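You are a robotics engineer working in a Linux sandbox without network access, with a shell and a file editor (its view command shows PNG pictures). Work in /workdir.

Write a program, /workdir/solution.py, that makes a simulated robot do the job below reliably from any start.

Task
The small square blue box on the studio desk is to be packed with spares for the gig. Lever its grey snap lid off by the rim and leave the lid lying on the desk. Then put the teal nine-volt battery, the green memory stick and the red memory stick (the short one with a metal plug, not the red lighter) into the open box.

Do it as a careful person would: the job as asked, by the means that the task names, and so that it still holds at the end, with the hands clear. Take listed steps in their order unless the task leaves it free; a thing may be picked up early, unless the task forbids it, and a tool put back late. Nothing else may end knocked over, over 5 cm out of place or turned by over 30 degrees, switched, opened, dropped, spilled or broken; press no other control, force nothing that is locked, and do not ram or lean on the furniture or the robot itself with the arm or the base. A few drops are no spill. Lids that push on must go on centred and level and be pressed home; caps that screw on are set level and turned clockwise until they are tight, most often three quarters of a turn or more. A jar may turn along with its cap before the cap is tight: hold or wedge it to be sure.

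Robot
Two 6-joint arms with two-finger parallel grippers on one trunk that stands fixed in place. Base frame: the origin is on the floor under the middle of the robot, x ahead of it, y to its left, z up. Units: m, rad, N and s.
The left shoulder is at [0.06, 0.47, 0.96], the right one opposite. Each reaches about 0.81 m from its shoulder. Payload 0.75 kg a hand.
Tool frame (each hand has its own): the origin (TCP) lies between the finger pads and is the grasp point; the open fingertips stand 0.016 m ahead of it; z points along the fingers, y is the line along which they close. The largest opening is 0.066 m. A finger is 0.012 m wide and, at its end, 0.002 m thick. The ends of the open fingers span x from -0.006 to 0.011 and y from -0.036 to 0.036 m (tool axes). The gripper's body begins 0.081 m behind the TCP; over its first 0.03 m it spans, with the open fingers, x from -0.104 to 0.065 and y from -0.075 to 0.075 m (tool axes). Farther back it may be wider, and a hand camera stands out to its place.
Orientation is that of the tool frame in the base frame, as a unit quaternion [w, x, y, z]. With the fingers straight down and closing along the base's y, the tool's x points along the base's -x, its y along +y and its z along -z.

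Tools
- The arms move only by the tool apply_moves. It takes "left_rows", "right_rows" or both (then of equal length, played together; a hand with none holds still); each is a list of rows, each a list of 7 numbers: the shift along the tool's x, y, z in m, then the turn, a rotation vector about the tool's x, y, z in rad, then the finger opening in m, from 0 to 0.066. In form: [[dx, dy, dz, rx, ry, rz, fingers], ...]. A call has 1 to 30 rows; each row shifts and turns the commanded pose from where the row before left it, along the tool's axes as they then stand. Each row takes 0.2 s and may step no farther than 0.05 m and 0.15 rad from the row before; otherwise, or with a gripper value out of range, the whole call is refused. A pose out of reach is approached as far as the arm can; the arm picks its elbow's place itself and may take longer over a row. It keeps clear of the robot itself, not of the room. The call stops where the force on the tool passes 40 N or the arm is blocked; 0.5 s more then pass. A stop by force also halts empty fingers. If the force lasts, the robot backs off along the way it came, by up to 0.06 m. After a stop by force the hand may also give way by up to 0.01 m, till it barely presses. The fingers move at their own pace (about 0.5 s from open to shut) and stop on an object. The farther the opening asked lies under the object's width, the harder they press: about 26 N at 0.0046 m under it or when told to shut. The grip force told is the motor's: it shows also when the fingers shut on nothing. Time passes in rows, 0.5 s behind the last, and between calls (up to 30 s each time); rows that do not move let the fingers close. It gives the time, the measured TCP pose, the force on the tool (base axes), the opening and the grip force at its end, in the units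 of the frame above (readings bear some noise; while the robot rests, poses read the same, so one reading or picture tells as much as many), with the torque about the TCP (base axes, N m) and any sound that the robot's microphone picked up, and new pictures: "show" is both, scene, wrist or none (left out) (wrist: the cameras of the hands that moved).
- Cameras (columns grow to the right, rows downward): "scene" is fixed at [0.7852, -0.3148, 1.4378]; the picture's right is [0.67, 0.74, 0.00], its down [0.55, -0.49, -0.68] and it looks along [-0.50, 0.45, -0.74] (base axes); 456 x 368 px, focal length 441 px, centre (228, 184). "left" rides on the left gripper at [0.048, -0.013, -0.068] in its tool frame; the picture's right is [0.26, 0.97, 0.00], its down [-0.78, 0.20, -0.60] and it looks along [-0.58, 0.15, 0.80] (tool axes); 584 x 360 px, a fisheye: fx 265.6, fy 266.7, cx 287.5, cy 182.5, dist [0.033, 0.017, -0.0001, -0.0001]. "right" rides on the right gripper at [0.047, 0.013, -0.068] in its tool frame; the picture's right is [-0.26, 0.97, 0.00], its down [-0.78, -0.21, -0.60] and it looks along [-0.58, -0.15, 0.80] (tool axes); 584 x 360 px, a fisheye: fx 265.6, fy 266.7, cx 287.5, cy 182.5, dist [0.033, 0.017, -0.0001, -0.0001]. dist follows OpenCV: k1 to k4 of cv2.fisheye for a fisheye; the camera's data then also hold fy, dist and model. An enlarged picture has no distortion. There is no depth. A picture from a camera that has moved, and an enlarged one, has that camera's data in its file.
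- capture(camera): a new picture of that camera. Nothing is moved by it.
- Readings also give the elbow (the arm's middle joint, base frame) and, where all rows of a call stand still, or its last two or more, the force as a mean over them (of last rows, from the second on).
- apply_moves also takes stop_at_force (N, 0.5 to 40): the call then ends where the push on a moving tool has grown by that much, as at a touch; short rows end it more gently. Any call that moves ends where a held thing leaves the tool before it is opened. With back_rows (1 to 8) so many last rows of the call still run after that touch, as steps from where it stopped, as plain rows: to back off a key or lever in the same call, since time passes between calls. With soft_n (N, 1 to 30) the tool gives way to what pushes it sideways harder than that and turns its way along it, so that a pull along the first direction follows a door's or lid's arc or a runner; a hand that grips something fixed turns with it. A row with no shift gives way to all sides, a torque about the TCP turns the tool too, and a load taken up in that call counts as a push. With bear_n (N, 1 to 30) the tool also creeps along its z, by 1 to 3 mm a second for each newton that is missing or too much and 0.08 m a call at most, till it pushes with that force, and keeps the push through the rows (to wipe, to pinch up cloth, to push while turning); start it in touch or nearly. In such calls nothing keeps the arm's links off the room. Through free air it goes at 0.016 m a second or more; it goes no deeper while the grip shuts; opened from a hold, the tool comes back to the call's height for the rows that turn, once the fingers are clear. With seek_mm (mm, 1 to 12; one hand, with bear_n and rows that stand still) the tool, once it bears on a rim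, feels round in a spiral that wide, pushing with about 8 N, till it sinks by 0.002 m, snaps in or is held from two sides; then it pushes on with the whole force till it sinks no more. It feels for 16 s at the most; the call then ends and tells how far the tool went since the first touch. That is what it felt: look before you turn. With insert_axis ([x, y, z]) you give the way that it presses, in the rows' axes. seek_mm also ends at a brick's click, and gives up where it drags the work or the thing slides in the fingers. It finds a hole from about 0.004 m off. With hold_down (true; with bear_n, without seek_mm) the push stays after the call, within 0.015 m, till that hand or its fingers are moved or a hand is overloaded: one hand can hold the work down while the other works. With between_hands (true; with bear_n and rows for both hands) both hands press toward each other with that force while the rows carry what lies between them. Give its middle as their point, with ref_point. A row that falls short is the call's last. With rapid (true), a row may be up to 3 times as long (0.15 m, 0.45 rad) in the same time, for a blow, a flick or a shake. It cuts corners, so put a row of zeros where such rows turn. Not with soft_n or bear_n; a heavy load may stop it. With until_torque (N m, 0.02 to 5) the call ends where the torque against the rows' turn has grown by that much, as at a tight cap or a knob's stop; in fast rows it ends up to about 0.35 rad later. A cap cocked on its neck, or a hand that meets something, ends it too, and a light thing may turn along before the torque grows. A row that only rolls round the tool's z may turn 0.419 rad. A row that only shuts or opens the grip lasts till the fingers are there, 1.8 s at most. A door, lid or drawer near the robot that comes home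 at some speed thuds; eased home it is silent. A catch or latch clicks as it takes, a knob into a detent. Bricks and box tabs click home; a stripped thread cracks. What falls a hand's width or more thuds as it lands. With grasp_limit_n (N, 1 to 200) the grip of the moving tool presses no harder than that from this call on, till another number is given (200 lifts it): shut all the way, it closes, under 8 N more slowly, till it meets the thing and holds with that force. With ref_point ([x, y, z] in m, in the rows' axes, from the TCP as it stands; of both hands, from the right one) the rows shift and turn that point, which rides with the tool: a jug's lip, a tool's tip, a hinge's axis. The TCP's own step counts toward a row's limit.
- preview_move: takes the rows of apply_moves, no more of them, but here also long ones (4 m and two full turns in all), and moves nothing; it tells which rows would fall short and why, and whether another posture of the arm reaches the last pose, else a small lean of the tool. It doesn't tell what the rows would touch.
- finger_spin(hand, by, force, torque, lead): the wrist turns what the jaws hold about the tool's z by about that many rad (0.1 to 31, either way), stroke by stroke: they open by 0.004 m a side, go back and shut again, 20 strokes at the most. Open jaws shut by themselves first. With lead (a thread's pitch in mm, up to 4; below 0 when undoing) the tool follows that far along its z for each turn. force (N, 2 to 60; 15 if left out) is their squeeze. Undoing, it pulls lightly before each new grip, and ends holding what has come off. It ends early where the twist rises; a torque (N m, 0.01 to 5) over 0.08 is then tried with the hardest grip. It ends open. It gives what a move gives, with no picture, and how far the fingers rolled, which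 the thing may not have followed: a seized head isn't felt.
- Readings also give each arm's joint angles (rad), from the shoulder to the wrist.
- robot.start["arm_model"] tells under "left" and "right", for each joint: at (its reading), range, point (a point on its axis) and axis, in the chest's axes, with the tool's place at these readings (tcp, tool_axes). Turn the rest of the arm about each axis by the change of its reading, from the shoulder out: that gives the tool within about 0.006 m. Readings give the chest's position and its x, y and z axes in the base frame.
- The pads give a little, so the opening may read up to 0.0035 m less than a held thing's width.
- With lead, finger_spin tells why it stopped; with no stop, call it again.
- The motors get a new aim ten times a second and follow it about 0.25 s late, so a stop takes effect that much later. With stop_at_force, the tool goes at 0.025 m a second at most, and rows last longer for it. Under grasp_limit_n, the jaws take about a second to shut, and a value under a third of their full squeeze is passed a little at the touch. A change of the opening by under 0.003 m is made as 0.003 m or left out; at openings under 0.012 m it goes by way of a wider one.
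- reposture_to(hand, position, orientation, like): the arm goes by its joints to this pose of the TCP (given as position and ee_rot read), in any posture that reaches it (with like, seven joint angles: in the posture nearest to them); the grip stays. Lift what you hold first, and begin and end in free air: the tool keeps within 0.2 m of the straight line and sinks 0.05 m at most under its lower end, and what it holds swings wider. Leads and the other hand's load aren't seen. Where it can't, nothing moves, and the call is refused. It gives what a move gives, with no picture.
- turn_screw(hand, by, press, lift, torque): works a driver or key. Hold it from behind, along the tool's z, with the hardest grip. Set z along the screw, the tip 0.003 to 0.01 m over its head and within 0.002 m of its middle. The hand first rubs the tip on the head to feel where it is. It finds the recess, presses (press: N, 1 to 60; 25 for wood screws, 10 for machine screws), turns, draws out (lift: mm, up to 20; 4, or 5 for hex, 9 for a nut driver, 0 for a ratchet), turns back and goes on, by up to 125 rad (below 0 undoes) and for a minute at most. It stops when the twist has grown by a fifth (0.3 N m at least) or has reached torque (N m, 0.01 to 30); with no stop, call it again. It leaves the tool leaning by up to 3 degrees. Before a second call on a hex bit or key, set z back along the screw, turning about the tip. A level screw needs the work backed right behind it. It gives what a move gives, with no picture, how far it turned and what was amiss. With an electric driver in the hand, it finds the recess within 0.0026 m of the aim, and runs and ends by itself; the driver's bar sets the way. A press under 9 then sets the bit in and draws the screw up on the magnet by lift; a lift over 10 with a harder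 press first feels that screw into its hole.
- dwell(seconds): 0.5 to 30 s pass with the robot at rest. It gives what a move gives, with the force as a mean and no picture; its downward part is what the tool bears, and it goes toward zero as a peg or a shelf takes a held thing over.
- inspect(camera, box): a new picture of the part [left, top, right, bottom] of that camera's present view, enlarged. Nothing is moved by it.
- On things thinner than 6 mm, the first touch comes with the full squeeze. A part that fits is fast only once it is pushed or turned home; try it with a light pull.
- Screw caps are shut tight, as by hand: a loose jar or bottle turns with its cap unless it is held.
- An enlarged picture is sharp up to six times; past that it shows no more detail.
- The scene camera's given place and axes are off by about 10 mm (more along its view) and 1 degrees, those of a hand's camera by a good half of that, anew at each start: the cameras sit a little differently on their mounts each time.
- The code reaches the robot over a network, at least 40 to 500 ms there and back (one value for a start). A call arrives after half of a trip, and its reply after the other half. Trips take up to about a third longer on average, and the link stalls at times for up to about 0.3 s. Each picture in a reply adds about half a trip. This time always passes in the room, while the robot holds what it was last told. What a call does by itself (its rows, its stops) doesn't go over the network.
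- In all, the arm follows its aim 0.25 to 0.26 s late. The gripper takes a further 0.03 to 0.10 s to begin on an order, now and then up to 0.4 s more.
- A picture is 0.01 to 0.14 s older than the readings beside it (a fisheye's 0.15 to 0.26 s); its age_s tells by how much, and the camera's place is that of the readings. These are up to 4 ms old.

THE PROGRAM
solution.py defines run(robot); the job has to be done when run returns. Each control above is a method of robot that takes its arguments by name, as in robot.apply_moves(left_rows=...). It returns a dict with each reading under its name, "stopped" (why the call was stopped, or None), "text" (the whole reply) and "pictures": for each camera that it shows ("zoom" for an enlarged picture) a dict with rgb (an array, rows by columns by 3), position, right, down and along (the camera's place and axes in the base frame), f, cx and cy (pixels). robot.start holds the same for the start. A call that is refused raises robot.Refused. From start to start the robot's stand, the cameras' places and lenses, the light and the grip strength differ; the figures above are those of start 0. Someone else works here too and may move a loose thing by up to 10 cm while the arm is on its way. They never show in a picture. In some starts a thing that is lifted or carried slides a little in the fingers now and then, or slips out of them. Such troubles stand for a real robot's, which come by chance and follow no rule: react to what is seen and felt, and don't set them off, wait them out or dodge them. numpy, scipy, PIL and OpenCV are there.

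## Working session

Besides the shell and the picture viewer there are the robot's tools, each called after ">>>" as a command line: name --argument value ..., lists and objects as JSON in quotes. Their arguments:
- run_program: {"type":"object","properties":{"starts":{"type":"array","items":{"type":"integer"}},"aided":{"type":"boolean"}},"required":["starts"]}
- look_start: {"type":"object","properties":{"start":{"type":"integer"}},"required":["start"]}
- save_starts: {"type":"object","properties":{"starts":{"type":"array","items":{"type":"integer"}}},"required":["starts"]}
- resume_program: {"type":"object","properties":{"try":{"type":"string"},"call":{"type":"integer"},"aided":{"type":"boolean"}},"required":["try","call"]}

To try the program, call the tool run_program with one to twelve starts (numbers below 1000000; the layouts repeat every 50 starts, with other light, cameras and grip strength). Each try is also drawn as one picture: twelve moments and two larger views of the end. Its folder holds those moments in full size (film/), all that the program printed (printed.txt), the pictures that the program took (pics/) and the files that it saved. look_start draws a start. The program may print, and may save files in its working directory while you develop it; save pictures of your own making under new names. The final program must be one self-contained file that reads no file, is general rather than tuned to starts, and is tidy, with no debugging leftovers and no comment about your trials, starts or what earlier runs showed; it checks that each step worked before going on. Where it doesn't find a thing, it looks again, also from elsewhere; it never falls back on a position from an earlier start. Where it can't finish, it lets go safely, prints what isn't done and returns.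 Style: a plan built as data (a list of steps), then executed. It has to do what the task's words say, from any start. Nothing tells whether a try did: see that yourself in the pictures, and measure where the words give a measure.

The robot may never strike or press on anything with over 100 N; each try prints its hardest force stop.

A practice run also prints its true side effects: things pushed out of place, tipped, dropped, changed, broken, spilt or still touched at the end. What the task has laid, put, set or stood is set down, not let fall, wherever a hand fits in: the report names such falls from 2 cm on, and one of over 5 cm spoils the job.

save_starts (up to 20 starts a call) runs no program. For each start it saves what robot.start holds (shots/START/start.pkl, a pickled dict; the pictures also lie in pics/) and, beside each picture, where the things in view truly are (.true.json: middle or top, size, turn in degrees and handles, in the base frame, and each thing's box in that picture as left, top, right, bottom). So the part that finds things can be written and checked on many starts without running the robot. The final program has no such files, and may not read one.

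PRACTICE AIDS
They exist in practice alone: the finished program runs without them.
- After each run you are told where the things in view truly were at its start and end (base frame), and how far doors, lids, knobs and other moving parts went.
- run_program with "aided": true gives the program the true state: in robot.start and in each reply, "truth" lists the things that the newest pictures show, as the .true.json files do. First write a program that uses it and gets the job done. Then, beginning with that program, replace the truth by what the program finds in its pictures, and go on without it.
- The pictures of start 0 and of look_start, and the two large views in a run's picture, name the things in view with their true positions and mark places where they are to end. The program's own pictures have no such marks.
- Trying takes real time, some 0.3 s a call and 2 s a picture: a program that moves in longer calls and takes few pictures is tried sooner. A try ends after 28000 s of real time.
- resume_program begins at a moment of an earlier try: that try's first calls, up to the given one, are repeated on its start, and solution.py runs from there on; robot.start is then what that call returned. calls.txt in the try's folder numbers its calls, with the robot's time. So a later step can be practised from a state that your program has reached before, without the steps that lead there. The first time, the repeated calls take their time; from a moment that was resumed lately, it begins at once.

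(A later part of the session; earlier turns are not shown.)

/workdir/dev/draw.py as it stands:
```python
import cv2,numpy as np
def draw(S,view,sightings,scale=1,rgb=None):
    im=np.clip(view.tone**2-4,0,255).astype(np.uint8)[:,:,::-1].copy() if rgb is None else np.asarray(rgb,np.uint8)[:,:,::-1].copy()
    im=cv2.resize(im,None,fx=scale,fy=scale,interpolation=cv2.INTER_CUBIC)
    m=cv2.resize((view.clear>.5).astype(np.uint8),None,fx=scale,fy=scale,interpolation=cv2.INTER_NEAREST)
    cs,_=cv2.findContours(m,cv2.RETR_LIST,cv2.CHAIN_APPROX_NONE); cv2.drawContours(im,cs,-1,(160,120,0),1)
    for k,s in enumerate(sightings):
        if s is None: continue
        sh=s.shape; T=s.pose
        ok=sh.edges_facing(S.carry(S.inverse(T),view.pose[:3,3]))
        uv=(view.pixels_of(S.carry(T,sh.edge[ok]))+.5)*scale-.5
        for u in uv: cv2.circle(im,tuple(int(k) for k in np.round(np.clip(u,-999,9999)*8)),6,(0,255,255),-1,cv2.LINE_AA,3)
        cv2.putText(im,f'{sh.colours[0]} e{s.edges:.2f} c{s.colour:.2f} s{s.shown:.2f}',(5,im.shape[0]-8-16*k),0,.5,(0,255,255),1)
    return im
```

```bash
cd /workdir; cat -n src/b_robot.py | sed -n 1,340p
```

```text
     1	
     2	
     3	# ---------------------------------------------------------------- bare places on the desk
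     4	
     5	DESK_CELL = 0.003
     6	DESK_PATCH = grid(*[np.arange(-0.24, 0.2401, DESK_CELL)] * 2, [0.0])[:, :, 0]
     7	
     8	
     9	def bare_desk(sights):
    10	    """A map around the box, from (view, box pose) pairs: 1 where the desk is bare, 0.5 where unseen."""
    11	    radius = np.linalg.norm(DESK_PATCH, axis=-1)
    12	    ring = (radius > 0.055) & (radius < 0.085)
    13	    bare = np.full(radius.shape, -1.0)
    14	    for view, box in sights:
    15	        view.hide(box.shape.solids(box.pose, 0.004))
    16	        pixels = view.pixels_of(box.pose[:3, 3] + DESK_PATCH)
    17	        seen = view.sample(view.clear, pixels) > 0.99
    18	        if (seen & ring).sum() < 100:
    19	            continue
    20	        a, b, light = (view.sample(channel, pixels) for channel in view.hue)
    21	        like_desk = seen
    22	        for channel, tolerance in ((a, 0.35), (b, 0.15), (np.log(light + 8), 0.85)):
    23	            like_desk = like_desk & (abs(channel - np.median(channel[seen & ring])) < tolerance)
    24	        slope = np.linalg.norm(np.gradient(view.sample(view.tone, pixels), axis=(0, 1)), axis=(0, 3))
    25	        smooth = like_desk & (slope < 0.6)
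    26	        _, regions = cv2.connectedComponents(smooth.astype(np.uint8), connectivity=4)
    27	        joined = smooth & np.isin(regions, regions[ring])
    28	        bare = np.where(seen, np.maximum(bare, joined), bare)
    29	    return np.where(radius < 0.05, 0, np.where(bare < 0, 0.5, bare))
    30	
    31	
    32	def bare_spots(bare, radius, wanted):
    33	    """Offsets from the box, ordered by how bare the desk is around them and how near they are to `wanted`."""
    34	    cells = int(radius / DESK_CELL)
    35	    disc = cv2.getStructuringElement(cv2.MORPH_ELLIPSE, (2 * cells + 1,) * 2).astype(float)
    36	    share = cv2.filter2D(bare, -1, disc / disc.sum(), borderType=cv2.BORDER_CONSTANT)
    37	    cost = (1 - share + 3 * np.linalg.norm(DESK_PATCH - wanted, axis=-1))[::2, ::2].ravel()
    38	    good = share[::2, ::2].ravel() > 0.6
    39	    return DESK_PATCH[::2, ::2].reshape(-1, 3)[good][np.argsort(cost[good])]
    40	
    41	
    42	# ---------------------------------------------------------------- the arms
    43	
    44	FULL_OPENING = 0.066
    45	
    46	
    47	def aimed(azimuth, pitch, roll=0):
    48	    """Fingers toward the azimuth and `pitch` degrees below the horizon. At roll 0 the jaws close level."""
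    49	    return yawed(azimuth) @ turn([0, np.radians(pitch - 90), 0]) @ np.diag([-1.0, 1, -1]) @ yawed(roll)
    50	
    51	
    52	def tips_at(rotation, place):
    53	    return pose(rotation, place - rotation @ TIP)
    54	
    55	
    56	def backed_off(tool, distance):
    57	    return shifted(tool, -distance * tool[:3, 2])
    58	
    59	
    60	class Arm:
    61	    """What is known of one arm. Poses are in the base frame as this arm's own camera sees it."""
    62	
    63	    def __init__(self, name, start):
    64	        model = start["arm_model"][name]
    65	        joints = np.array(model["point"])
    66	        self.name, self.side = name, 1 if name == "left" else -1
    67	        self.shoulder = joints[1] + start["chest position"]
    68	        self.span = np.linalg.norm(joints[3] - joints[1]) + np.linalg.norm(joints[5] - joints[3])
    69	        self.hand_length = np.linalg.norm(model["tcp"] - joints[5])
    70	        self.read(start)
    71	        self.command, self.opening = self.reading, float(np.clip(self.width, 0, FULL_OPENING))
    72	        self.mount = inverse(self.reading) @ View(start["pictures"][name]).pose
    73	        self.level = np.eye(3)
    74	        self.load = None
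    75	
    76	    def read(self, reply):
    77	        w, x, y, z = reply[self.name + "_ee_rot"]
    78	        self.reading = pose(Rotation.from_quat([x, y, z, w]).as_matrix(), reply[self.name + "_position"])
    79	        self.width, self.squeeze = reply[self.name + "_gripper_width"], reply[self.name + "_finger_force"]
    80	
    81	    @property
    82	    def tool(self):
    83	        return pose(self.level @ self.reading[:3, :3], self.reading[:3, 3])
    84	
    85	    def command_for(self, goal):
    86	        """The command that brings the tool to the goal: the soft joints trail it, most when rising."""
    87	        lead = self.command[:3, 3] - self.reading[:3, 3]
    88	        rise = goal[2, 3] - self.reading[2, 3]
    89	        if rise > 0.003:
    90	            lead[2] = max(lead[2], 0.017)
    91	        elif rise < -0.003:
    92	            lead[2] = min(lead[2], -0.002)
    93	        return pose(self.level.T @ goal[:3, :3], goal[:3, 3] + lead)
    94	
    95	    def bearing(self, place):
    96	        return np.degrees(np.arctan2(*(place - self.shoulder)[1::-1]))
    97	
    98	    def reaches(self, tool, spare=0.016):
    99	        return np.linalg.norm(backed_off(tool, self.hand_length)[:3, 3] - self.shoulder) < self.span - spare
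   100	
   101	    def steepest(self, place, azimuth):
   102	        """The steepest pitch at which the fingertips reach the place and a little above it, or 0."""
   103	        if abs(wrapped(azimuth - self.bearing(place))) > 100:
   104	            return 0
   105	        return next((pitch for pitch in range(90, 39, -2)
   106	                     if self.reaches(tips_at(aimed(azimuth, pitch), place + 0.06 * UP))), 0)
   107	
   108	    def view(self, picture):
   109	        view = View(picture)
   110	        view.pose = self.tool @ self.mount
   111	        view.hide([moved_solid(self.tool, solid) for solid in finger_solids(max(self.width, 0))])
   112	        return view
   113	
   114	    def level_by(self, upright_thing):
   115	        """Corrects the hand's tilt from a thing that stands upright, and gives that thing's corrected pose."""
   116	        tilt = turn(np.cross(upright_thing[:3, 2], UP))
   117	        in_tool = inverse(self.tool) @ upright_thing
   118	        self.level = tilt @ self.level
   119	        return self.tool @ in_tool
   120	
   121	    def holds(self, width):
   122	        return self.squeeze > 3 and -0.005 < self.width - width < 0.004
   123	
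   124	
   125	# ---------------------------------------------------------------- planning grips and placings
   126	
   127	Thing = namedtuple("Thing", "name shapes")
   128	Grip = namedtuple("Grip", "quarter_turns pitch")
   129	Load = namedtuple("Load", "shape in_tool width pitch taken_at")
   130	
   131	INNER_HALF, RIM, BOX_FLOOR = 0.033, 0.042, 0.002
   132	LEAST_PACKING_PITCH = 60
   133	
   134	
   135	def grips(arm, item):
   136	    """The ways the arm can take the item, steepest first. Even quarter turns close on its long sides."""
   137	    options = [Grip(k, arm.steepest(item.pose[:3, 3], heading(item.pose) + 90 * k)) for k in range(4)]
   138	    return sorted((grip for grip in options if grip.pitch), key=lambda grip: -grip.pitch + 25 * (grip.quarter_turns % 2))
   139	
   140	
   141	def grip_pose(item, grip):
   142	    """The tool's pose for the grip, with the lowest corner of the fingertips just over the item's underside."""
   143	    rotation = aimed(heading(item.pose) + 90 * grip.quarter_turns, grip.pitch)
   144	    height = max(item.shape.size[2] - 0.013, 0.001) + abs(rotation[2, 0]) * (TIP_FRONT - TIP[0])
   145	    return tips_at(rotation, item.pose[:3, 3] + height * UP)
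   146	
   147	
   148	def packing_grip(arm, item, box):
   149	    """A grip with which the arm can both take the item and lower it level into the box, or None."""
   150	    at_box = arm.steepest(box.pose[:3, 3], arm.bearing(box.pose[:3, 3])) - 2
   151	    options = [Grip(k, min(pitch, at_box)) for k, pitch in grips(arm, item) if k % 2 == 0]
   152	    return next((grip for grip in options if grip.pitch >= LEAST_PACKING_PITCH), None)
   153	
   154	
   155	def resting(load, rotation, place):
   156	    """The tool's pose that has the load's middle over the place, and its lowest corner at that height."""
   157	    held = pose(rotation) @ load.in_tool
   158	    return pose(rotation, place - np.r_[carry(held, load.shape.middle)[:2], carry(held, load.shape.corners)[:, 2].min()])
   159	
   160	
   161	def packing_pose(arm, load, box, bed):
   162	    """The tool's pose in the box's frame that sets the load on the bed with the most room to the walls."""
   163	    depth = np.arange(0, 0.05, 0.002)[:, None]
   164	    fingers = np.vstack([[x, side * (load.width / 2 + 0.003), TIP_Z] + depth * [flare, side * FLARE_OUT, -1]
   165	                         for side in (-1, 1) for x, flare in ((TIP_FRONT, FLARE_FRONT), (TIP_BACK, -FLARE_BACK))])
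   166	    options = []
   167	    for azimuth in range(-180, 180, 10):
   168	        swing = abs(wrapped(heading(box) + azimuth - arm.bearing(box[:3, 3])))
   169	        for gap in np.arange(0.002, 0.015, 0.003):
   170	            tool = resting(load, aimed(azimuth, load.pitch), (bed + gap) * UP)
   171	            body, tips = carry(tool @ load.in_tool, load.shape.corners), carry(tool, fingers)
   172	            points = np.vstack([body + 0.003, body - 0.003, tips[tips[:, 2] < RIM + 0.002]])[:, :2]
   173	            room = INNER_HALF - np.ptp(points, axis=0).max() / 2
   174	            tool = shifted(tool, -np.r_[points.max(0) + points.min(0), 0] / 2)
   175	            if swing < 95 and arm.reaches(shifted(box @ tool, 0.05 * UP), 0.008):
   176	                options.append((min(room, 0.006) - 0.25 * gap - 1e-5 * swing, tool))
   177	    if not options:
   178	        raise Setback("the box is out of reach")
   179	    return max(options, key=lambda option: option[0])[1]
   180	
   181	
   182	# ---------------------------------------------------------------- the job
   183	
   184	class Setback(Exception):
   185	    """A step did not work out; it may be tried again."""
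   186	
   187	
   188	BOX = Thing("box", (SHUT_BOX, OPEN_BOX))
   189	BOX_LID = Thing("lid", (LID,))
   190	NINE_VOLT = Thing("battery", (BATTERY, BATTERY_ON_EDGE))
   191	GREEN = Thing("green memory stick", (GREEN_STICK,))
   192	RED = Thing("red memory stick", (RED_STICK,))
   193	
   194	USUAL_DESK_HEIGHT = 0.75
   195	NEAR, IN_HAND = Spread(0.007, 0.007, 0.04, 0.08), Spread(0.003, 0.003, 0.12, 0.04)
   196	
   197	# Where each hand's lower fingertip goes on the way to the lid: (out from the box's middle, over the desk).
   198	LEVER_STATIONS = [((0.085, 0.110), (0.075, 0.120)), ((0.065, 0.065), (0.060, 0.082)),
   199	                  ((0.048, 0.043), (0.045, 0.060)), ((0.0385, 0.0365), (0.0395, 0.0475))]
   200	WEDGE_OPENING, PIVOT_OPENING, LEVER_PITCH = 0.045, 0.018, 32
   201	LID_BITE = 0.014
   202	
   203	
   204	def convincing(sighting):
   205	    return sighting is not None and sighting.edges > 0.55 and sighting.colour > 0.35 and sighting.shown > 0.3
   206	
   207	
   208	class Job:
   209	    def __init__(self, robot):
   210	        self.robot = robot
   211	        self.left, self.right = self.arms = Arm("left", robot.start), Arm("right", robot.start)
   212	        self.known = {}
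   213	        self.desk = USUAL_DESK_HEIGHT
   214	        self.bed = BOX_FLOOR
   215	        self.to_pack = [NINE_VOLT, GREEN, RED]
   216	
   217	    # ---- moving
   218	
   219	    def drive(self, commands, openings=None, step=0.04, rest=0, pictures=False):
   220	        """Moves the hands in straight lines to the commanded poses; gives the robot's last reply."""
   221	        for arm, opening in (openings or {}).items():
   222	            arm.opening = opening
   223	        for _ in range(8):
   224	            turns = {arm: Rotation.from_matrix(arm.command[:3, :3].T @ goal[:3, :3]).as_rotvec()
   225	                     for arm, goal in commands.items()}
   226	            count = int(max(max(apart(arm.command, goal) / step, np.linalg.norm(turns[arm]) / 0.12)
   227	                            for arm, goal in commands.items())) + 1
   228	            now, rows = min(count, 30 - rest), {}
   229	            for arm, goal in commands.items():
   230	                shift, own = (goal[:3, 3] - arm.command[:3, 3]) / count, []
   231	                for _ in range(now):
   232	                    own.append([*(shift @ arm.command[:3, :3]), *(turns[arm] / count), arm.opening])
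   233	                    arm.command = pose(arm.command[:3, :3] @ turn(turns[arm] / count), arm.command[:3, 3] + shift)
   234	                rows[arm.name + "_rows"] = np.array(own + [[0] * 6 + [arm.opening]] * rest).tolist()
   235	            reply = self.robot.apply_moves(**rows, show="wrist" if pictures and now == count else "none")
   236	            for arm in self.arms:
   237	                arm.read(reply)
   238	            stop = reply["stopped"] or next((key for key in reply if "out of reach" in key), None)
   239	            if stop:
   240	                for arm in commands:
   241	                    arm.command = arm.reading
   242	                if "left the tool" not in stop or any(arm.load for arm in commands):
   243	                    raise Setback(stop)
   244	            elif now == count:
   245	                return reply
   246	        raise Setback("the way is too long")
   247	
   248	    def go(self, goals, openings=None, step=0.04, within=None, pictures=False):
   249	        """Brings the tools to the goals, correcting from the readings till they are `within` that distance."""
   250	        for _ in range(4 if within else 1):
   251	            reply = self.drive({arm: arm.command_for(goal) for arm, goal in goals.items()}, openings, step,
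   252	                               rest=1, pictures=pictures and not within)
   253	            if not within or all(apart(arm.tool, goal) < within for arm, goal in goals.items()):
   254	                break
   255	        return self.look(*goals, reply=reply) if pictures else None
   256	
   257	    def set_jaws(self, arm, opening):
   258	        self.drive({arm: arm.command}, {arm: opening}, rest=2)
   259	
   260	    def rise(self, arm, height=0.11, step=0.025):
   261	        """Lifts the tool straight up till it is at least that high over the desk."""
   262	        for _ in range(3):
   263	            missing = self.desk + height - arm.tool[2, 3]
   264	            if missing < 0.007:
   265	                break
   266	            goal = shifted(arm.tool, missing * UP)
   267	            while not arm.reaches(goal, 0.006):
   268	                goal = shifted(goal, 0.003 * unit(arm.shoulder - goal[:3, 3]))
   269	            self.go({arm: goal}, step=step)
   270	
   271	    def park(self, *arms):
   272	        for arm in arms or self.arms:
   273	            home = pose(aimed(0, 90), [0.3, 0.3 * arm.side, self.desk + 0.24])
   274	            if apart(arm.tool, home) > 0.05:
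   275	                self.rise(arm, 0.13)
   276	                arm.level = np.eye(3)
   277	                self.go({arm: home})
   278	
   279	    def take_turn(self, arm):
   280	        """Gets the other arm out of the way, and this one high enough to travel."""
   281	        self.park(self.left if arm is self.right else self.right)
   282	        self.rise(arm, 0.12)
   283	
   284	    # ---- looking
   285	
   286	    def look(self, *arms, reply=None):
   287	        pictures = (reply or {}).get("pictures") or {}
   288	        return {arm: arm.view(pictures.get(arm.name) or self.robot.capture(camera=arm.name)["pictures"][arm.name])
   289	                for arm in arms}
   290	
   291	    def scene(self):
   292	        return View(self.robot.capture(camera="scene")["pictures"]["scene"])
   293	
   294	    def spot(self, view, thing, expected=None):
   295	        """The thing in this view, near where it is expected or else anywhere on the desk; or None."""
   296	        near = expected and best_sighting(view, expected.shape, [expected.pose] * 3, NEAR)
   297	        if convincing(near) and worth(near) > 0.55:
   298	            return near
   299	        floor = self.desk + (0 if thing is BOX else 0.02)
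   300	        options = [near]
   301	        for shape in thing.shapes:
   302	            spread = Spread(shape.size[1] / 5, 0.025, 0.04, 0.5 if shape.size[0] == shape.size[1] else 2.0)
   303	            options.append(best_sighting(view, shape, likely_places(view, shape, floor), spread))
   304	        return max((s for s in options if convincing(s) and abs(s.pose[2, 3] - floor) < 0.045 and lean(s.pose) < 20),
   305	                   key=worth, default=None)
   306	
   307	    def note(self, arm, view, thing, expected=None):
   308	        """Looks for the thing in a hand's view and remembers it where it is seen."""
   309	        seen = self.spot(view, thing, expected or self.known.get(thing))
   310	        if seen is None:
   311	            return None
   312	        if thing is BOX:
   313	            place = arm.level_by(seen.pose)
   314	            view.pose, self.desk = arm.tool @ arm.mount, place[2, 3]
   315	        else:
   316	            place = pose(seen.pose[:3, :3], carry(seen.pose, seen.shape.middle) - seen.shape.middle)
   317	        self.known[thing] = seen._replace(pose=upright(place))
   318	        return self.known[thing]
   319	
   320	    def follow(self, arm, view, thing, before, tolerance):
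   321	        """The thing as the hand sees it now, provided that it is still about where it was before."""
   322	        seen = self.note(arm, view, thing, before)
   323	        if seen is None:
   324	            self.known.pop(thing, None)
   325	            raise Setback(f"the {thing.name} is not where it was")
   326	        if apart(seen.pose, before.pose) > tolerance or seen.shape is not before.shape:
   327	            raise Setback(f"the {thing.name} has moved")
   328	        return seen
   329	
   330	    def lookout(self, arm, x, y):
   331	        place = np.array([x, y, self.desk + 0.19])
   332	        return tips_at(aimed(0, min(max(arm.steepest(place, 0), 50), 80)), place)
   333	
   334	    def find(self, thing, around=None):
   335	        """Where the thing is, as last seen or by looking from one place after another."""
   336	        if thing not in self.known:
   337	            hint = self.spot(self.scene(), thing) or around or self.known.get(BOX)
   338	            x, y = hint.pose[:2, 3] if hint else (0.45, 0.0)
   339	            places = [(x - 0.06, y)] + [(x, y) for x in (0.38, 0.3, 0.46) for y in (-0.13, 0.13)]
   340	            for x, y in places:
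```

```bash
cd /workdir; cat -n src/b_robot.py | sed -n 340,700p
```

```text
   340	            for x, y in places:
   341	                arm = self.left if y > 0 else self.right
   342	                lookout = self.lookout(arm, x, y)
   343	                if arm.reaches(lookout):
   344	                    self.take_turn(arm)
   345	                    view = self.go({arm: lookout}, {arm: 0.05}, pictures=True)[arm]
   346	                    if self.note(arm, view, thing):
   347	                        for other in set(self.to_pack) - set(self.known):
   348	                            self.note(arm, view, other)
   349	                        break
   350	            else:
   351	                raise Setback(f"the {thing.name} is nowhere in sight")
   352	        return self.known[thing]
   353	
   354	    def survey(self, arm):
   355	        """Looks at the box from above and from the scene camera; gives the box and the map of bare desk."""
   356	        x, y = self.find(BOX).pose[:2, 3]
   357	        self.take_turn(arm)
   358	        view = self.go({arm: self.lookout(arm, x - 0.08, y + 0.03 * arm.side)}, {arm: 0.06}, pictures=True)[arm]
   359	        box = self.note(arm, view, BOX)
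   360	        if box is None:
   361	            del self.known[BOX]
   362	            raise Setback("the box is not where it was")
   363	        scene = self.scene()
   364	        from_afar = self.spot(scene, BOX, box)
   365	        return box, bare_desk([(view, box)] + ([(scene, from_afar)] if from_afar else []))
   366	
   367	    # ---- steps: getting ready
   368	
   369	    def calibrate(self):
   370	        """Finds where each hand's camera sits, from the fingertips' outlines at several openings."""
   371	        shots = {arm: [] for arm in self.arms}
   372	        for opening, shift in ((0.06, 0.0), (0.045, -0.02), (0.025, -0.02)):
   373	            reply = self.drive({arm: shifted(arm.command, [shift, 0, 0.005]) for arm in self.arms},
   374	                               dict.fromkeys(self.arms, opening), rest=3, pictures=True)
   375	            for arm in self.arms:
   376	                shots[arm].append((View(reply["pictures"][arm.name]), arm.width))
   377	        for arm in self.arms:
   378	            mount, share = fit_mount(shots[arm], inverse(arm.reading) @ shots[arm][-1][0].pose)
   379	            if share < 0.55:
   380	                raise Setback(f"the {arm.name} camera does not show its fingertips clearly")
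   381	            arm.mount = mount
   382	
   383	    # ---- steps: the lid
   384	
   385	    def open_box(self):
   386	        box, bare = self.survey(self.left)
   387	        if box.shape is SHUT_BOX:
   388	            frames = self.close_in(box)
   389	            self.spring_snap(frames)
   390	            self.lever_up(frames[self.left])
   391	            self.lay_lid(frames[self.left], bare)
   392	        self.check_lid()
   393	
   394	    def lever_pose(self, arm, frame, out, height):
   395	        """The hand comes from its own side with one finger over the other; the lower tip is at the given place."""
   396	        wedging = arm is self.left
   397	        opening = WEDGE_OPENING if wedging else PIVOT_OPENING
   398	        for swing, pitch in [(0, LEVER_PITCH)] if wedging else [(0, 40), (10, 40), (20, 40), (20, 36), (30, 34)]:
   399	            rotation = aimed(-arm.side * (90 - swing), pitch, -90 * arm.side)
   400	            to_upper = rotation[:, 1] * np.sign(rotation[2, 1]) * opening / 2
   401	            if arm.reaches(frame @ tips_at(rotation, [0, 0.02 * arm.side, 0.06] + to_upper), 0.008):
   402	                return frame @ tips_at(rotation, [0, out * arm.side, height] + to_upper)
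   403	        raise Setback("the box is out of reach")
   404	
   405	    def close_in(self, box):
   406	        """Brings a left fingertip under the near rim and the right ones onto the far rim, looking on the way."""
   407	        squared = lambda seen: pose(yawed(wrapped(heading(seen.pose), 90)), seen.pose[:3, 3])
   408	        seen = dict.fromkeys(self.arms, box)
   409	        for k, station in enumerate(LEVER_STATIONS):
   410	            views = self.go({arm: self.lever_pose(arm, squared(seen[arm]), *place)
   411	                             for arm, place in zip(self.arms, station)},
   412	                            {self.left: WEDGE_OPENING, self.right: PIVOT_OPENING}, step=0.012 if k else 0.04,
   413	                            pictures=True)
   414	            seen = {arm: self.follow(arm, views[arm], BOX, seen[arm], 0.012 if k else 0.05) for arm in self.arms}
   415	        return {arm: squared(seen[arm]) for arm in self.arms}
   416	
   417	    def spring_snap(self, frames):
   418	        """Presses the far rim against the finger braced under the near rim till the snap lets go."""
   419	        marks = {arm: inverse(frames[arm]) @ self.lever_pose(arm, frames[arm], 0, 0) for arm in self.arms}
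   420	        offset = lambda arm: (inverse(frames[arm]) @ arm.tool)[:3, 3] - marks[arm][:3, 3]
   421	        for _ in range(18):
   422	            overhang = 0.071 - offset(self.left)[1] + offset(self.right)[1]
   423	            sprung = overhang > 0.005
   424	            if overhang > LID_BITE - 0.002:
   425	                return
   426	            commands = {}
   427	            for arm in self.arms:
   428	                advance = 0.002 if not sprung else 0.003 if arm is self.right else 0
   429	                shift = [-0.5 * advance - np.clip(0.3 * offset(arm)[0], -0.001, 0.001), -arm.side * advance, 0]
   430	                commands[arm] = shifted(arm.command, frames[arm][:3, :3] @ shift)
   431	            self.drive(commands)
   432	            strain = [abs((arm.command - arm.reading)[:3, 3] @ frames[arm][:3, 1]) for arm in self.arms]
   433	            if max(strain) > 0.016:
   434	                break
   435	        raise Setback("the lid's snap did not let go")
   436	
   437	    def lever_up(self, frame):
   438	        """Pinches the freed rim and lifts it, so that the lid swings up about its far edge and comes away."""
   439	        left, right = self.arms
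   440	        self.go({right: shifted(right.tool, 0.02 * UP)}, step=0.02)
   441	        self.go({right: backed_off(shifted(right.tool, 0.04 * UP), 0.05)})
   442	        self.set_jaws(left, 0.034)
   443	        self.set_jaws(left, 0.012)
   444	        for lift in (0.025, 0.03):
   445	            self.go({left: shifted(left.tool, lift * UP)}, step=0.01)
   446	        if not left.holds(LID.size[2]):
   447	            raise Setback("the lid is not in the fingers")
   448	
   449	    def lay_lid(self, frame, bare):
   450	        """Sets the lid's low edge on a bare spot, lowers the rim on the finger under it and draws that out."""
   451	        left, back = self.left, frame[:3, 1]
   452	        spots = [spot for spot in bare_spots(bare, 0.05, 0.11 * back) if spot @ back > 0.09 or abs(spot @ frame[:3, 0]) > 0.09]
   453	        if not spots:
   454	            raise Setback("there is no room for the lid")
   455	        target = shifted(frame, spots[0])
   456	        out = LID.size[1] / 2 - LID_BITE
   457	        edge_drop = (LID.size[1] - LID_BITE) * np.sin(np.radians(LEVER_PITCH - 2))
   458	        jaws = (WEDGE_OPENING - left.width) / 2 * np.array([np.sin(np.radians(LEVER_PITCH)), -np.cos(np.radians(LEVER_PITCH))])
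   459	        over = self.lever_pose(left, target, *([out, 0] + jaws))
   460	        self.go({left: shifted(over, (left.tool[2, 3] - over[2, 3]) * UP)}, step=0.02)
   461	        if not left.holds(LID.size[2]):
   462	            raise Setback("the lid slipped out of the fingers")
   463	        self.go({left: shifted(over, (edge_drop - 0.002) * UP)}, step=0.012, within=0.004)
   464	        self.set_jaws(left, 0.03)
   465	        lowered = self.lever_pose(left, target, out + 0.006, 0.003)
   466	        self.go({left: lowered}, {left: WEDGE_OPENING}, step=0.006)
   467	        self.go({left: shifted(lowered, 0.02 * back)}, step=0.008)
   468	        self.go({left: shifted(lowered, 0.045 * back + 0.025 * UP)}, step=0.015)
   469	        self.known[BOX_LID] = Sighting(LID, target, 1, 1, 1)
   470	        self.known[BOX] = self.known[BOX]._replace(shape=OPEN_BOX)
   471	
   472	    def check_lid(self):
   473	        box, _ = self.survey(self.left)
   474	        lid = self.note(self.left, self.look(self.left)[self.left], BOX_LID)
   475	        if box.shape is not OPEN_BOX or lid is None or abs(lid.pose[2, 3] - box.pose[2, 3]) > 0.012:
   476	            raise Setback("the lid is not lying on the desk")
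   477	
   478	    # ---- steps: the spares
   479	
   480	    def pack(self, thing):
   481	        choice = self.packer(thing)
   482	        if choice is None:
   483	            self.pass_over(thing)
   484	            choice = self.packer(thing)
   485	        if choice is None:
   486	            raise Setback(f"no hand reaches both the {thing.name} and the box")
   487	        arm, grip = choice
   488	        self.pick(arm, thing, grip)
   489	        self.lower_into_box(arm, thing)
   490	
   491	    def packer(self, thing):
   492	        box, item = self.find(BOX), self.find(thing)
   493	        options = [(arm, packing_grip(arm, item, box)) for arm in self.arms]
   494	        return max((option for option in options if option[1]), key=lambda option: option[1].pitch, default=None)
   495	
   496	    def pick(self, arm, thing, grip):
   497	        item = self.known[thing]
   498	        width, azimuth = item.shape.size[1 - grip.quarter_turns % 2], heading(item.pose) + 90 * grip.quarter_turns
   499	        opening = min(width + 0.022, FULL_OPENING)
   500	        self.take_turn(arm)
   501	        for distance, tolerance in ((0.11, 0.035), (0.06, 0.02), (0.028, 0.012), (0, 0.008)):
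   502	            goal = backed_off(grip_pose(item, grip), distance)
   503	            view = self.go({arm: goal}, {arm: opening}, step=0.04 if distance > 0.1 else 0.012,
   504	                           within=None if distance else 0.002, pictures=True)[arm]
   505	            item = self.follow(arm, view, thing, item, tolerance)
   506	            grip = grip._replace(quarter_turns=round(wrapped(azimuth - heading(item.pose)) / 90))
   507	        in_tool = inverse(arm.tool) @ item.pose
   508	        self.set_jaws(arm, 0.0)
   509	        del self.known[thing]
   510	        if not arm.holds(width):
   511	            raise Setback(f"the fingers missed the {thing.name}")
   512	        arm.load = Load(item.shape, shifted(in_tool, [0, -carry(in_tool, item.shape.middle)[1], 0]), width, grip.pitch,
   513	                        arm.tool)
   514	        self.rise(arm, max(0.082, arm.tool[2, 3] - self.desk + 0.025), step=0.015)
   515	        self.check_load(arm, thing)
   516	
   517	    def check_load(self, arm, thing, view=None):
   518	        """Makes sure that the thing is still held, sees how it lies in the fingers and masks it in the view."""
   519	        if not arm.holds(arm.load.width):
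   520	            raise Setback(f"the {thing.name} slipped out of the fingers")
   521	        if view:
   522	            seen = best_sighting(view, arm.load.shape, [arm.tool @ arm.load.in_tool] * 3, IN_HAND)
   523	            if convincing(seen):
   524	                arm.load = arm.load._replace(in_tool=inverse(arm.tool) @ seen.pose)
   525	            view.hide(arm.load.shape.solids(arm.tool @ arm.load.in_tool, 0.002))
   526	
   527	    def let_go(self, arm):
   528	        self.set_jaws(arm, min(arm.load.width + 0.007, FULL_OPENING))
   529	        left_at = Sighting(arm.load.shape, arm.tool @ arm.load.in_tool, 1, 1, 1)
   530	        arm.load = None
   531	        self.rise(arm, 0.09)
   532	        return left_at
   533	
   534	    def pass_over(self, thing):
   535	        """One hand moves the thing to a bare spot from which a hand can pack it."""
   536	        options = [(arm, grip) for arm in self.arms for grip in grips(arm, self.find(thing))[:1]]
   537	        if not options:
   538	            raise Setback(f"the {thing.name} is out of reach")
   539	        arm, grip = max(options, key=lambda option: option[1].pitch)
   540	        box, bare = self.survey(arm)
   541	        place, azimuth, pitch = self.shared_spot(arm, self.known[thing], grip, box, bare)
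   542	        self.pick(arm, thing, grip)
   543	        goal = lambda: resting(arm.load, aimed(azimuth, pitch), np.r_[place[:2], self.desk])
   544	        view = self.go({arm: shifted(goal(), 0.06 * UP)}, step=0.025, pictures=True)[arm]
   545	        self.check_load(arm, thing, view)
   546	        self.go({arm: shifted(goal(), 0.02 * UP)}, step=0.012)
   547	        self.go({arm: goal()}, step=0.008, within=0.003)
   548	        self.check_load(arm, thing)
   549	        left_at = self.let_go(arm)
   550	        self.known[thing] = left_at._replace(pose=upright(left_at.pose))
   551	
   552	    def shared_spot(self, arm, item, grip, box, bare):
   553	        for offset in bare_spots(bare, 0.04, [-0.07, 0.05 * arm.side, 0])[:300]:
   554	            place = box.pose[:3, 3] + offset
   555	            for swing in (0, 30, -30, 60, -60):
   556	                azimuth = arm.bearing(place) + swing
   557	                pitch = min(arm.steepest(place, azimuth), grip.pitch + 10)
   558	                there = item._replace(pose=pose(yawed(azimuth - 90 * grip.quarter_turns), place))
   559	                if (np.linalg.norm(offset) > 0.088 and pitch >= grip.pitch - 10
   560	                        and any(packing_grip(other, there, box) for other in self.arms)):
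   561	                    return place, azimuth, pitch
   562	        raise Setback("there is no bare spot that both hands reach")
   563	
   564	    def lower_into_box(self, arm, thing):
   565	        box, depth = self.known[BOX], RIM - self.bed
   566	        for distance, tolerance in ((0.035, 0.04), (0, 0.012)):
   567	            goal = box.pose @ packing_pose(arm, arm.load, box.pose, self.bed)
   568	            view = self.go({arm: backed_off(shifted(goal, (depth + 0.012) * UP), distance)},
   569	                           step=0.025 if distance else 0.012, pictures=True)[arm]
   570	            self.check_load(arm, thing, view)
   571	            box = self.follow(arm, view, BOX, box, tolerance)
   572	        goal = box.pose @ packing_pose(arm, arm.load, box.pose, self.bed)
   573	        self.go({arm: shifted(goal, (depth + 0.002) * UP)}, step=0.008, within=0.0025)
   574	        self.go({arm: goal}, step=0.008, within=0.003)
   575	        self.check_load(arm, thing)
   576	        left_at = self.let_go(arm)
   577	        view = self.go({arm: backed_off(shifted(goal, 0.04 * UP), 0.05)}, {arm: 0.05}, pictures=True)[arm]
   578	        box = self.note(arm, view, BOX) or box
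   579	        seen = best_sighting(view, left_at.shape, [left_at.pose] * 4, Spread(0.008, 0.006, 0.15, 0.3))
   580	        middle = carry(inverse(box.pose) @ seen.pose, seen.shape.middle)
   581	        if seen.colour < 0.3 or abs(middle[:2]).max() > INNER_HALF or middle[2] > RIM + 0.006:
   582	            raise Setback(f"the {thing.name} is not seen in the box")
   583	        self.bed += left_at.shape.size[2]
   584	        self.to_pack.remove(thing)
   585	
   586	    # ---- after a setback
   587	
   588	    def recover(self):
   589	        """Puts back what is still held and draws the hands out from wherever they are."""
   590	        for arm in self.arms:
   591	            if arm.load and arm.holds(arm.load.width):
   592	                self.rise(arm, 0.085)
   593	                self.go({arm: shifted(arm.load.taken_at, 0.035 * UP)}, step=0.025)
   594	                self.go({arm: arm.load.taken_at}, step=0.008, within=0.004)
   595	                self.let_go(arm)
   596	            arm.load = None
   597	            if arm.tool[2, 3] < self.desk + 0.1 and arm.tool[2, 2] > -0.7:
   598	                self.set_jaws(arm, max(arm.opening, 0.035))
   599	                self.go({arm: shifted(arm.tool, 0.045 * arm.tool[:3, 2] * [-1, -1, -0.3])}, step=0.015)
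   600	        for arm in self.arms:
   601	            self.rise(arm, 0.13)
   602	
   603	
   604	Step = namedtuple("Step", "what action things")
   605	TRIES = 5
   606	PLAN = [
   607	    Step("find where the hand cameras sit", Job.calibrate, ()),
   608	    Step("lever the lid off and lay it on the desk", Job.open_box, ()),
   609	    Step("put the battery into the box", Job.pack, (NINE_VOLT,)),
   610	    Step("put the green memory stick into the box", Job.pack, (GREEN,)),
   611	    Step("put the red memory stick into the box", Job.pack, (RED,)),
   612	    Step("take the hands clear", Job.park, ()),
   613	]
   614	
   615	
   616	def attempt(job, what, action, things=()):
   617	    try:
   618	        action(job, *things)
   619	        return True
   620	    except (Setback, job.robot.Refused) as setback:
   621	        print(f"{what}: {setback}")
   622	        return False
   623	
   624	
   625	def carry_out(job, step):
   626	    for _ in range(TRIES):
   627	        if attempt(job, *step):
   628	            return True
   629	        any(attempt(job, "draw back", Job.recover) for _ in range(3))
   630	    return False
   631	
   632	
   633	def run(robot):
   634	    job = Job(robot)
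   635	    for k, step in enumerate(PLAN):
   636	        if not carry_out(job, step):
   637	            attempt(job, *PLAN[-1])
   638	            print("Not done:", "; ".join(left.what for left in PLAN[k:-1]))
   639	            return
   640	    print("Done.")
```

```bash
cd /workdir; cat dev/hook.py; cat dev/tr.sh; cat dev/exp.py; cat dev/tile.py
```

```text
# ======== development hook
import sys as _sys, pickle as _pk, time as _tm
_sys.path.insert(0,'/workdir/dev')
from draw import draw as _draw
np.set_printoptions(precision=1,suppress=True,linewidth=200)
class _NS: pass
_S=_NS(); _S.carry=carry; _S.inverse=inverse
_log=open('trace.txt','w'); _st=dict(n=0,k=0,truth='')
def _p(*a): print(f"[{_st['n']}]",*a,file=_log,flush=True)
def _i(v): return ','.join(f'{k*1e3:.0f}' for k in v)
class _Robot:
    def __init__(s,r): s.r=r; s.start=r.start; s.Refused=r.Refused
    def __getattr__(s,name):
        def f(**kw):
            r=getattr(s.r,name)(**kw); _st['n']+=1
            if r.get('heard') or r.get('stopped'): _p('   HEARD',r.get('heard'),r.get('stopped'))
            if r.get('truth'):
                ts=[f"{t['name'].split()[-1]} {np.round(np.array(t['centre'])*1e3).astype(int).tolist()} y{t['yaw']:.0f} t{t['tilt']}" for t in r['truth'] if t['name'][:4] in('ear ','nine','memo')]
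                new=[t for t in ts if t not in _st['truth']]
                if new: _p('      TRUE',' | '.join(new)); _st['truth']=ts
            return r
        return f
def _wrap(name):
    f=getattr(Job,name)
    def g(self,*a,**k):
        _p('==',name,*[getattr(x,'name',x if isinstance(x,Grip) else '') for x in a]); return f(self,*a,**k)
    setattr(Job,name,g)
for _n in 'survey close_in spring_snap lever_up lay_lid check_lid pick let_go pass_over lower_into_box recover'.split():
    if hasattr(Job,_n): _wrap(_n)
_drive=Job.drive
def _d(self,commands,*a,**k):
    r={}
    try: r=_drive(self,commands,*a,**k); return r
    except Setback as e: _p('   STOP',e); raise
    finally: _p('  ',' '.join(f"{x.name[0]} {_i(x.reading[:3,3])} lag {_i((x.reading-x.command)[:3,3])} w{x.width*1e3:.1f} f{x.squeeze:.0f}" for x in commands))
Job.drive=_d
_go=Job.go
def _g(self,goals,*a,**k):
    r=_go(self,goals,*a,**k)
    if k.get('within'): _p('      err',*[_i((x.tool-g)[:3,3]) for x,g in goals.items()])
    return r
Job.go=_g
_bs=best_sighting
def best_sighting(view,shape,guesses,spread):
    s=_bs(view,shape,guesses,spread); _st['k']+=1
    name=[k for k,v in globals().items() if v is shape][0]
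    tag=f"v{_st['n']:03d}_{_st['k']:03d}_{name}"
    if s is not None:
        _p(f"      {tag} {'near' if spread is NEAR else 'hand' if spread is IN_HAND else 'wide'} e{s.edges:.2f} c{s.colour:.2f} s{s.shown:.2f} at {_i(s.pose[:3,3])} yaw{heading(s.pose):.0f} lean{lean(s.pose):.0f} d {_i((s.pose-guesses[0])[:3,3])}")
    cv2.imwrite(tag+'.jpg',_draw(_S,view,[s],1,view.rgb),[cv2.IMWRITE_JPEG_QUALITY,88])
    _pk.dump(dict(pic=view.pic,pose=view.pose,clear=view.clear>.5,shape=name,guesses=guesses,spread=tuple(spread),got=s and s[1:]),open(tag+'.pkl','wb'))
    return s
_vi=View.__init__
def _v(self,picture): _vi(self,picture); self.rgb=picture['rgb']; self.pic=picture
View.__init__=_v
_fm=fit_mount
def fit_mount(shots,nominal):
    T,q=_fm(shots,nominal); _p('   mount',(T-nominal)[:3,3]*1e3,round(q,2)); return T,q
_bd=bare_desk
def bare_desk(s):
    b=_bd(s); _st['k']+=1
    ims=[np.clip(v.sample(np.asarray(v.rgb,np.float32),v.pixels_of(x.pose[:3,3]+DESK_PATCH))*v.sample(v.clear,v.pixels_of(x.pose[:3,3]+DESK_PATCH))[...,None],0,255).astype(np.uint8)[:,:,::-1] for v,x in s]
    cv2.imwrite(f"bare{_st['n']:03d}.png",np.hstack([cv2.cvtColor((b*255).astype(np.uint8),cv2.COLOR_GRAY2BGR)]+ims)); return b
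_run=run
def run(robot):
    t=_tm.process_time(); _run(_Robot(robot)); _p('cpu',_tm.process_time()-t)
#!/bin/bash
# tr.sh RUN from to : compact trace
f=$(ls -d /workdir/runs/$1*)/trace.txt
awk -v a=${2:-0} -v b=${3:-9999} '{n=substr($1,2)+0} n>=a&&n<=b' $f | sed -e 's/  */ /g' -e 's/\[ /[/g' -e 's/ \]/]/g' | cut -c1-${4:-200}
import numpy as np
from scipy.spatial.transform import Rotation as R
np.set_printoptions(precision=1,suppress=True,linewidth=200)
class X:
    """relative moves in base axes from a resumed state"""
    def __init__(s,robot,gl=0.045,gr=0.018):
        s.r=robot; s.last=robot.start; s.g=dict(left=gl,right=gr); s.n=0; s.tot=dict(left=np.zeros(3),right=np.zeros(3)); s.tp=''
        s.rot={h:s.R(h) for h in s.g}
    def R(s,h):
        w,x,y,z=s.last[h+'_ee_rot']; return R.from_quat([x,y,z,w]).as_matrix()
    def p(s,h): return np.array(s.last[h+'_position'])*1e3
    def go(s,l=(0,0,0),r=(0,0,0),gl=None,gr=None,n=1,tag='',show='scene',wl=(0,0,0),wr=(0,0,0),quiet=False,**kw):
        if gl is not None: s.g['left']=gl/1e3
        if gr is not None: s.g['right']=gr/1e3
        rows={}
        for h,d,w in(('left',l,wl),('right',r,wr)):
            d=np.array(d,float); s.tot[h]+=d; rows[h+'_rows']=[]
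            for k in range(n):
                t=s.rot[h].T@np.radians(w)/n
                rows[h+'_rows'].append([*(s.rot[h].T@d/1e3/n),*t,s.g[h]]); s.rot[h]=s.rot[h]@R.from_rotvec(t).as_matrix()
        a=s.last=s.r.apply_moves(**rows,show=show,**kw); s.n+=1
        t=' '.join(f"{t['name'][-3:]} {','.join(str(round(k*1e3)) for k in t['centre'])} y{t['yaw']:.0f} t{t['tilt']}" for t in a.get('truth') or [] if t['name'][:4]=='ear ')
        f=lambda v:','.join(f'{k:.0f}' for k in v)
        if not quiet or a.get('heard'): print(s.n,tag,' '.join(f"{h[0]} {','.join(f'{k:.1f}' for k in s.p(h))} c{f(s.tot[h])} F{f(a[h+'_ft_force'])} w{a[h+'_gripper_width']*1e3:.1f} f{a[h+'_finger_force']:.0f} |" for h in s.g),t if t!=s.tp else '',a.get('heard') or '',(a['stopped'] or '')[15:55])
        s.tp=t
        return bool(a.get('heard'))
class Pop(Exception): pass
def m(x,tag,gl=None,gr=None,**k):
    if x.go(tag=tag,gl=gl or x.last['left_gripper_width']*1e3,gr=gr or x.last['right_gripper_width']*1e3,**k): raise Pop
import sys,cv2,numpy as np
out=sys.argv[1]; cols=int(sys.argv[2]); fs=sys.argv[3:]
ims=[cv2.imread(f) for f in fs]
h=max(i.shape[0] for i in ims); w=max(i.shape[1] for i in ims)
T=[]
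for f,i in zip(fs,ims):
    c=np.zeros((h,w,3),np.uint8); c[:i.shape[0],:i.shape[1]]=i
    cv2.putText(c,f.split('/')[-1][:-4],(4,14),0,0.5,(0,255,255),1); T.append(c)
while len(T)%cols: T.append(T[0]*0)
cv2.imwrite(out,np.vstack([np.hstack(T[i:i+cols]) for i in range(0,len(T),cols)]))
```

```bash
cd /workdir; cat solution.py | tail -40; ls runs | tail -12; cat runs/035*/printed.txt | cut -c1-220 | head -60
```

```text
import sys; sys.path.insert(0,'/workdir/dev')
from exp import *
def run(robot):
    x=X(robot)
    try:
        m(x,'push',l=(-1.5,-2,0),r=(-1.5,2,0))
        for i in range(9): m(x,'r up',l=(0,-0.3,0),r=(0,0.6,3),n=2)
        for i in range(2): m(x,'wait',n=15)
    except Pop: pass
    x.go(show='both')
024_start5
025_start5
026_start5
027_start5
028_start5
029_start5
030_start5
031_start5
032_start5
033_start5
034_start5
035_start5
1 push l 440.4,114.1,808.5 c-2,-2,0 F0,10,4 w45.6 f2 | r 451.6,35.7,821.3 c-2,2,0 F-11,-20,9 w18.6 f2 | box 441,81,771 y-90 t0 lid 441,81,803 y-90 t0  
2 r up l 440.5,114.0,808.4 c-2,-2,0 F1,10,6 w45.6 f2 | r 451.7,35.7,821.2 c-2,3,3 F-11,-19,8 w18.9 f3 |   
3 r up l 440.6,114.0,808.4 c-2,-3,0 F0,10,5 w45.6 f2 | r 451.7,35.6,821.1 c-2,3,6 F-7,-14,5 w18.9 f2 |   
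4 r up l 440.6,114.0,808.3 c-2,-3,0 F-4,11,5 w45.6 f2 | r 451.7,35.8,821.3 c-2,4,9 F-10,-17,4 w18.9 f2 |   
5 r up l 440.6,113.9,808.3 c-2,-3,0 F-3,12,5 w45.6 f2 | r 451.7,35.7,821.3 c-2,4,12 F-6,-13,3 w18.9 f3 |   
6 r up l 440.7,113.8,808.2 c-2,-3,0 F-2,11,5 w45.6 f1 | r 451.7,35.7,821.5 c-2,5,15 F-8,-15,3 w18.9 f3 |   
7 r up l 440.6,113.7,808.2 c-2,-4,0 F-2,11,4 w45.6 f2 | r 451.5,35.7,821.6 c-2,6,18 F-4,-10,0 w18.9 f2 |   
8 r up l 440.4,113.4,808.1 c-2,-4,0 F-2,12,4 w45.6 f2 | r 451.3,35.6,821.8 c-2,6,21 F-5,-12,-0 w18.9 f3 |   
9 r up l 440.3,113.2,808.0 c-2,-4,0 F-2,12,5 w45.6 f2 | r 451.0,35.5,822.2 c-2,7,24 F-6,-15,-1 w18.9 f2 |   
10 r up l 433.5,104.3,808.8 c-2,-5,0 F2,-2,1 w45.0 f1 | r 441.2,44.0,823.7 c-2,7,27 F-6,-5,0 w18.0 f0 | box 440,71,771 y-90 t0 lid 440,90,804 y-91 t2 pop 2 (right hand): the held thing left the 
11  l 433.5,104.3,808.8 c-2,-5,0 F2,-1,0 w45.0 f0 | r 441.2,44.0,823.7 c-2,7,27 F-3,-2,1 w18.0 f0 |   
```

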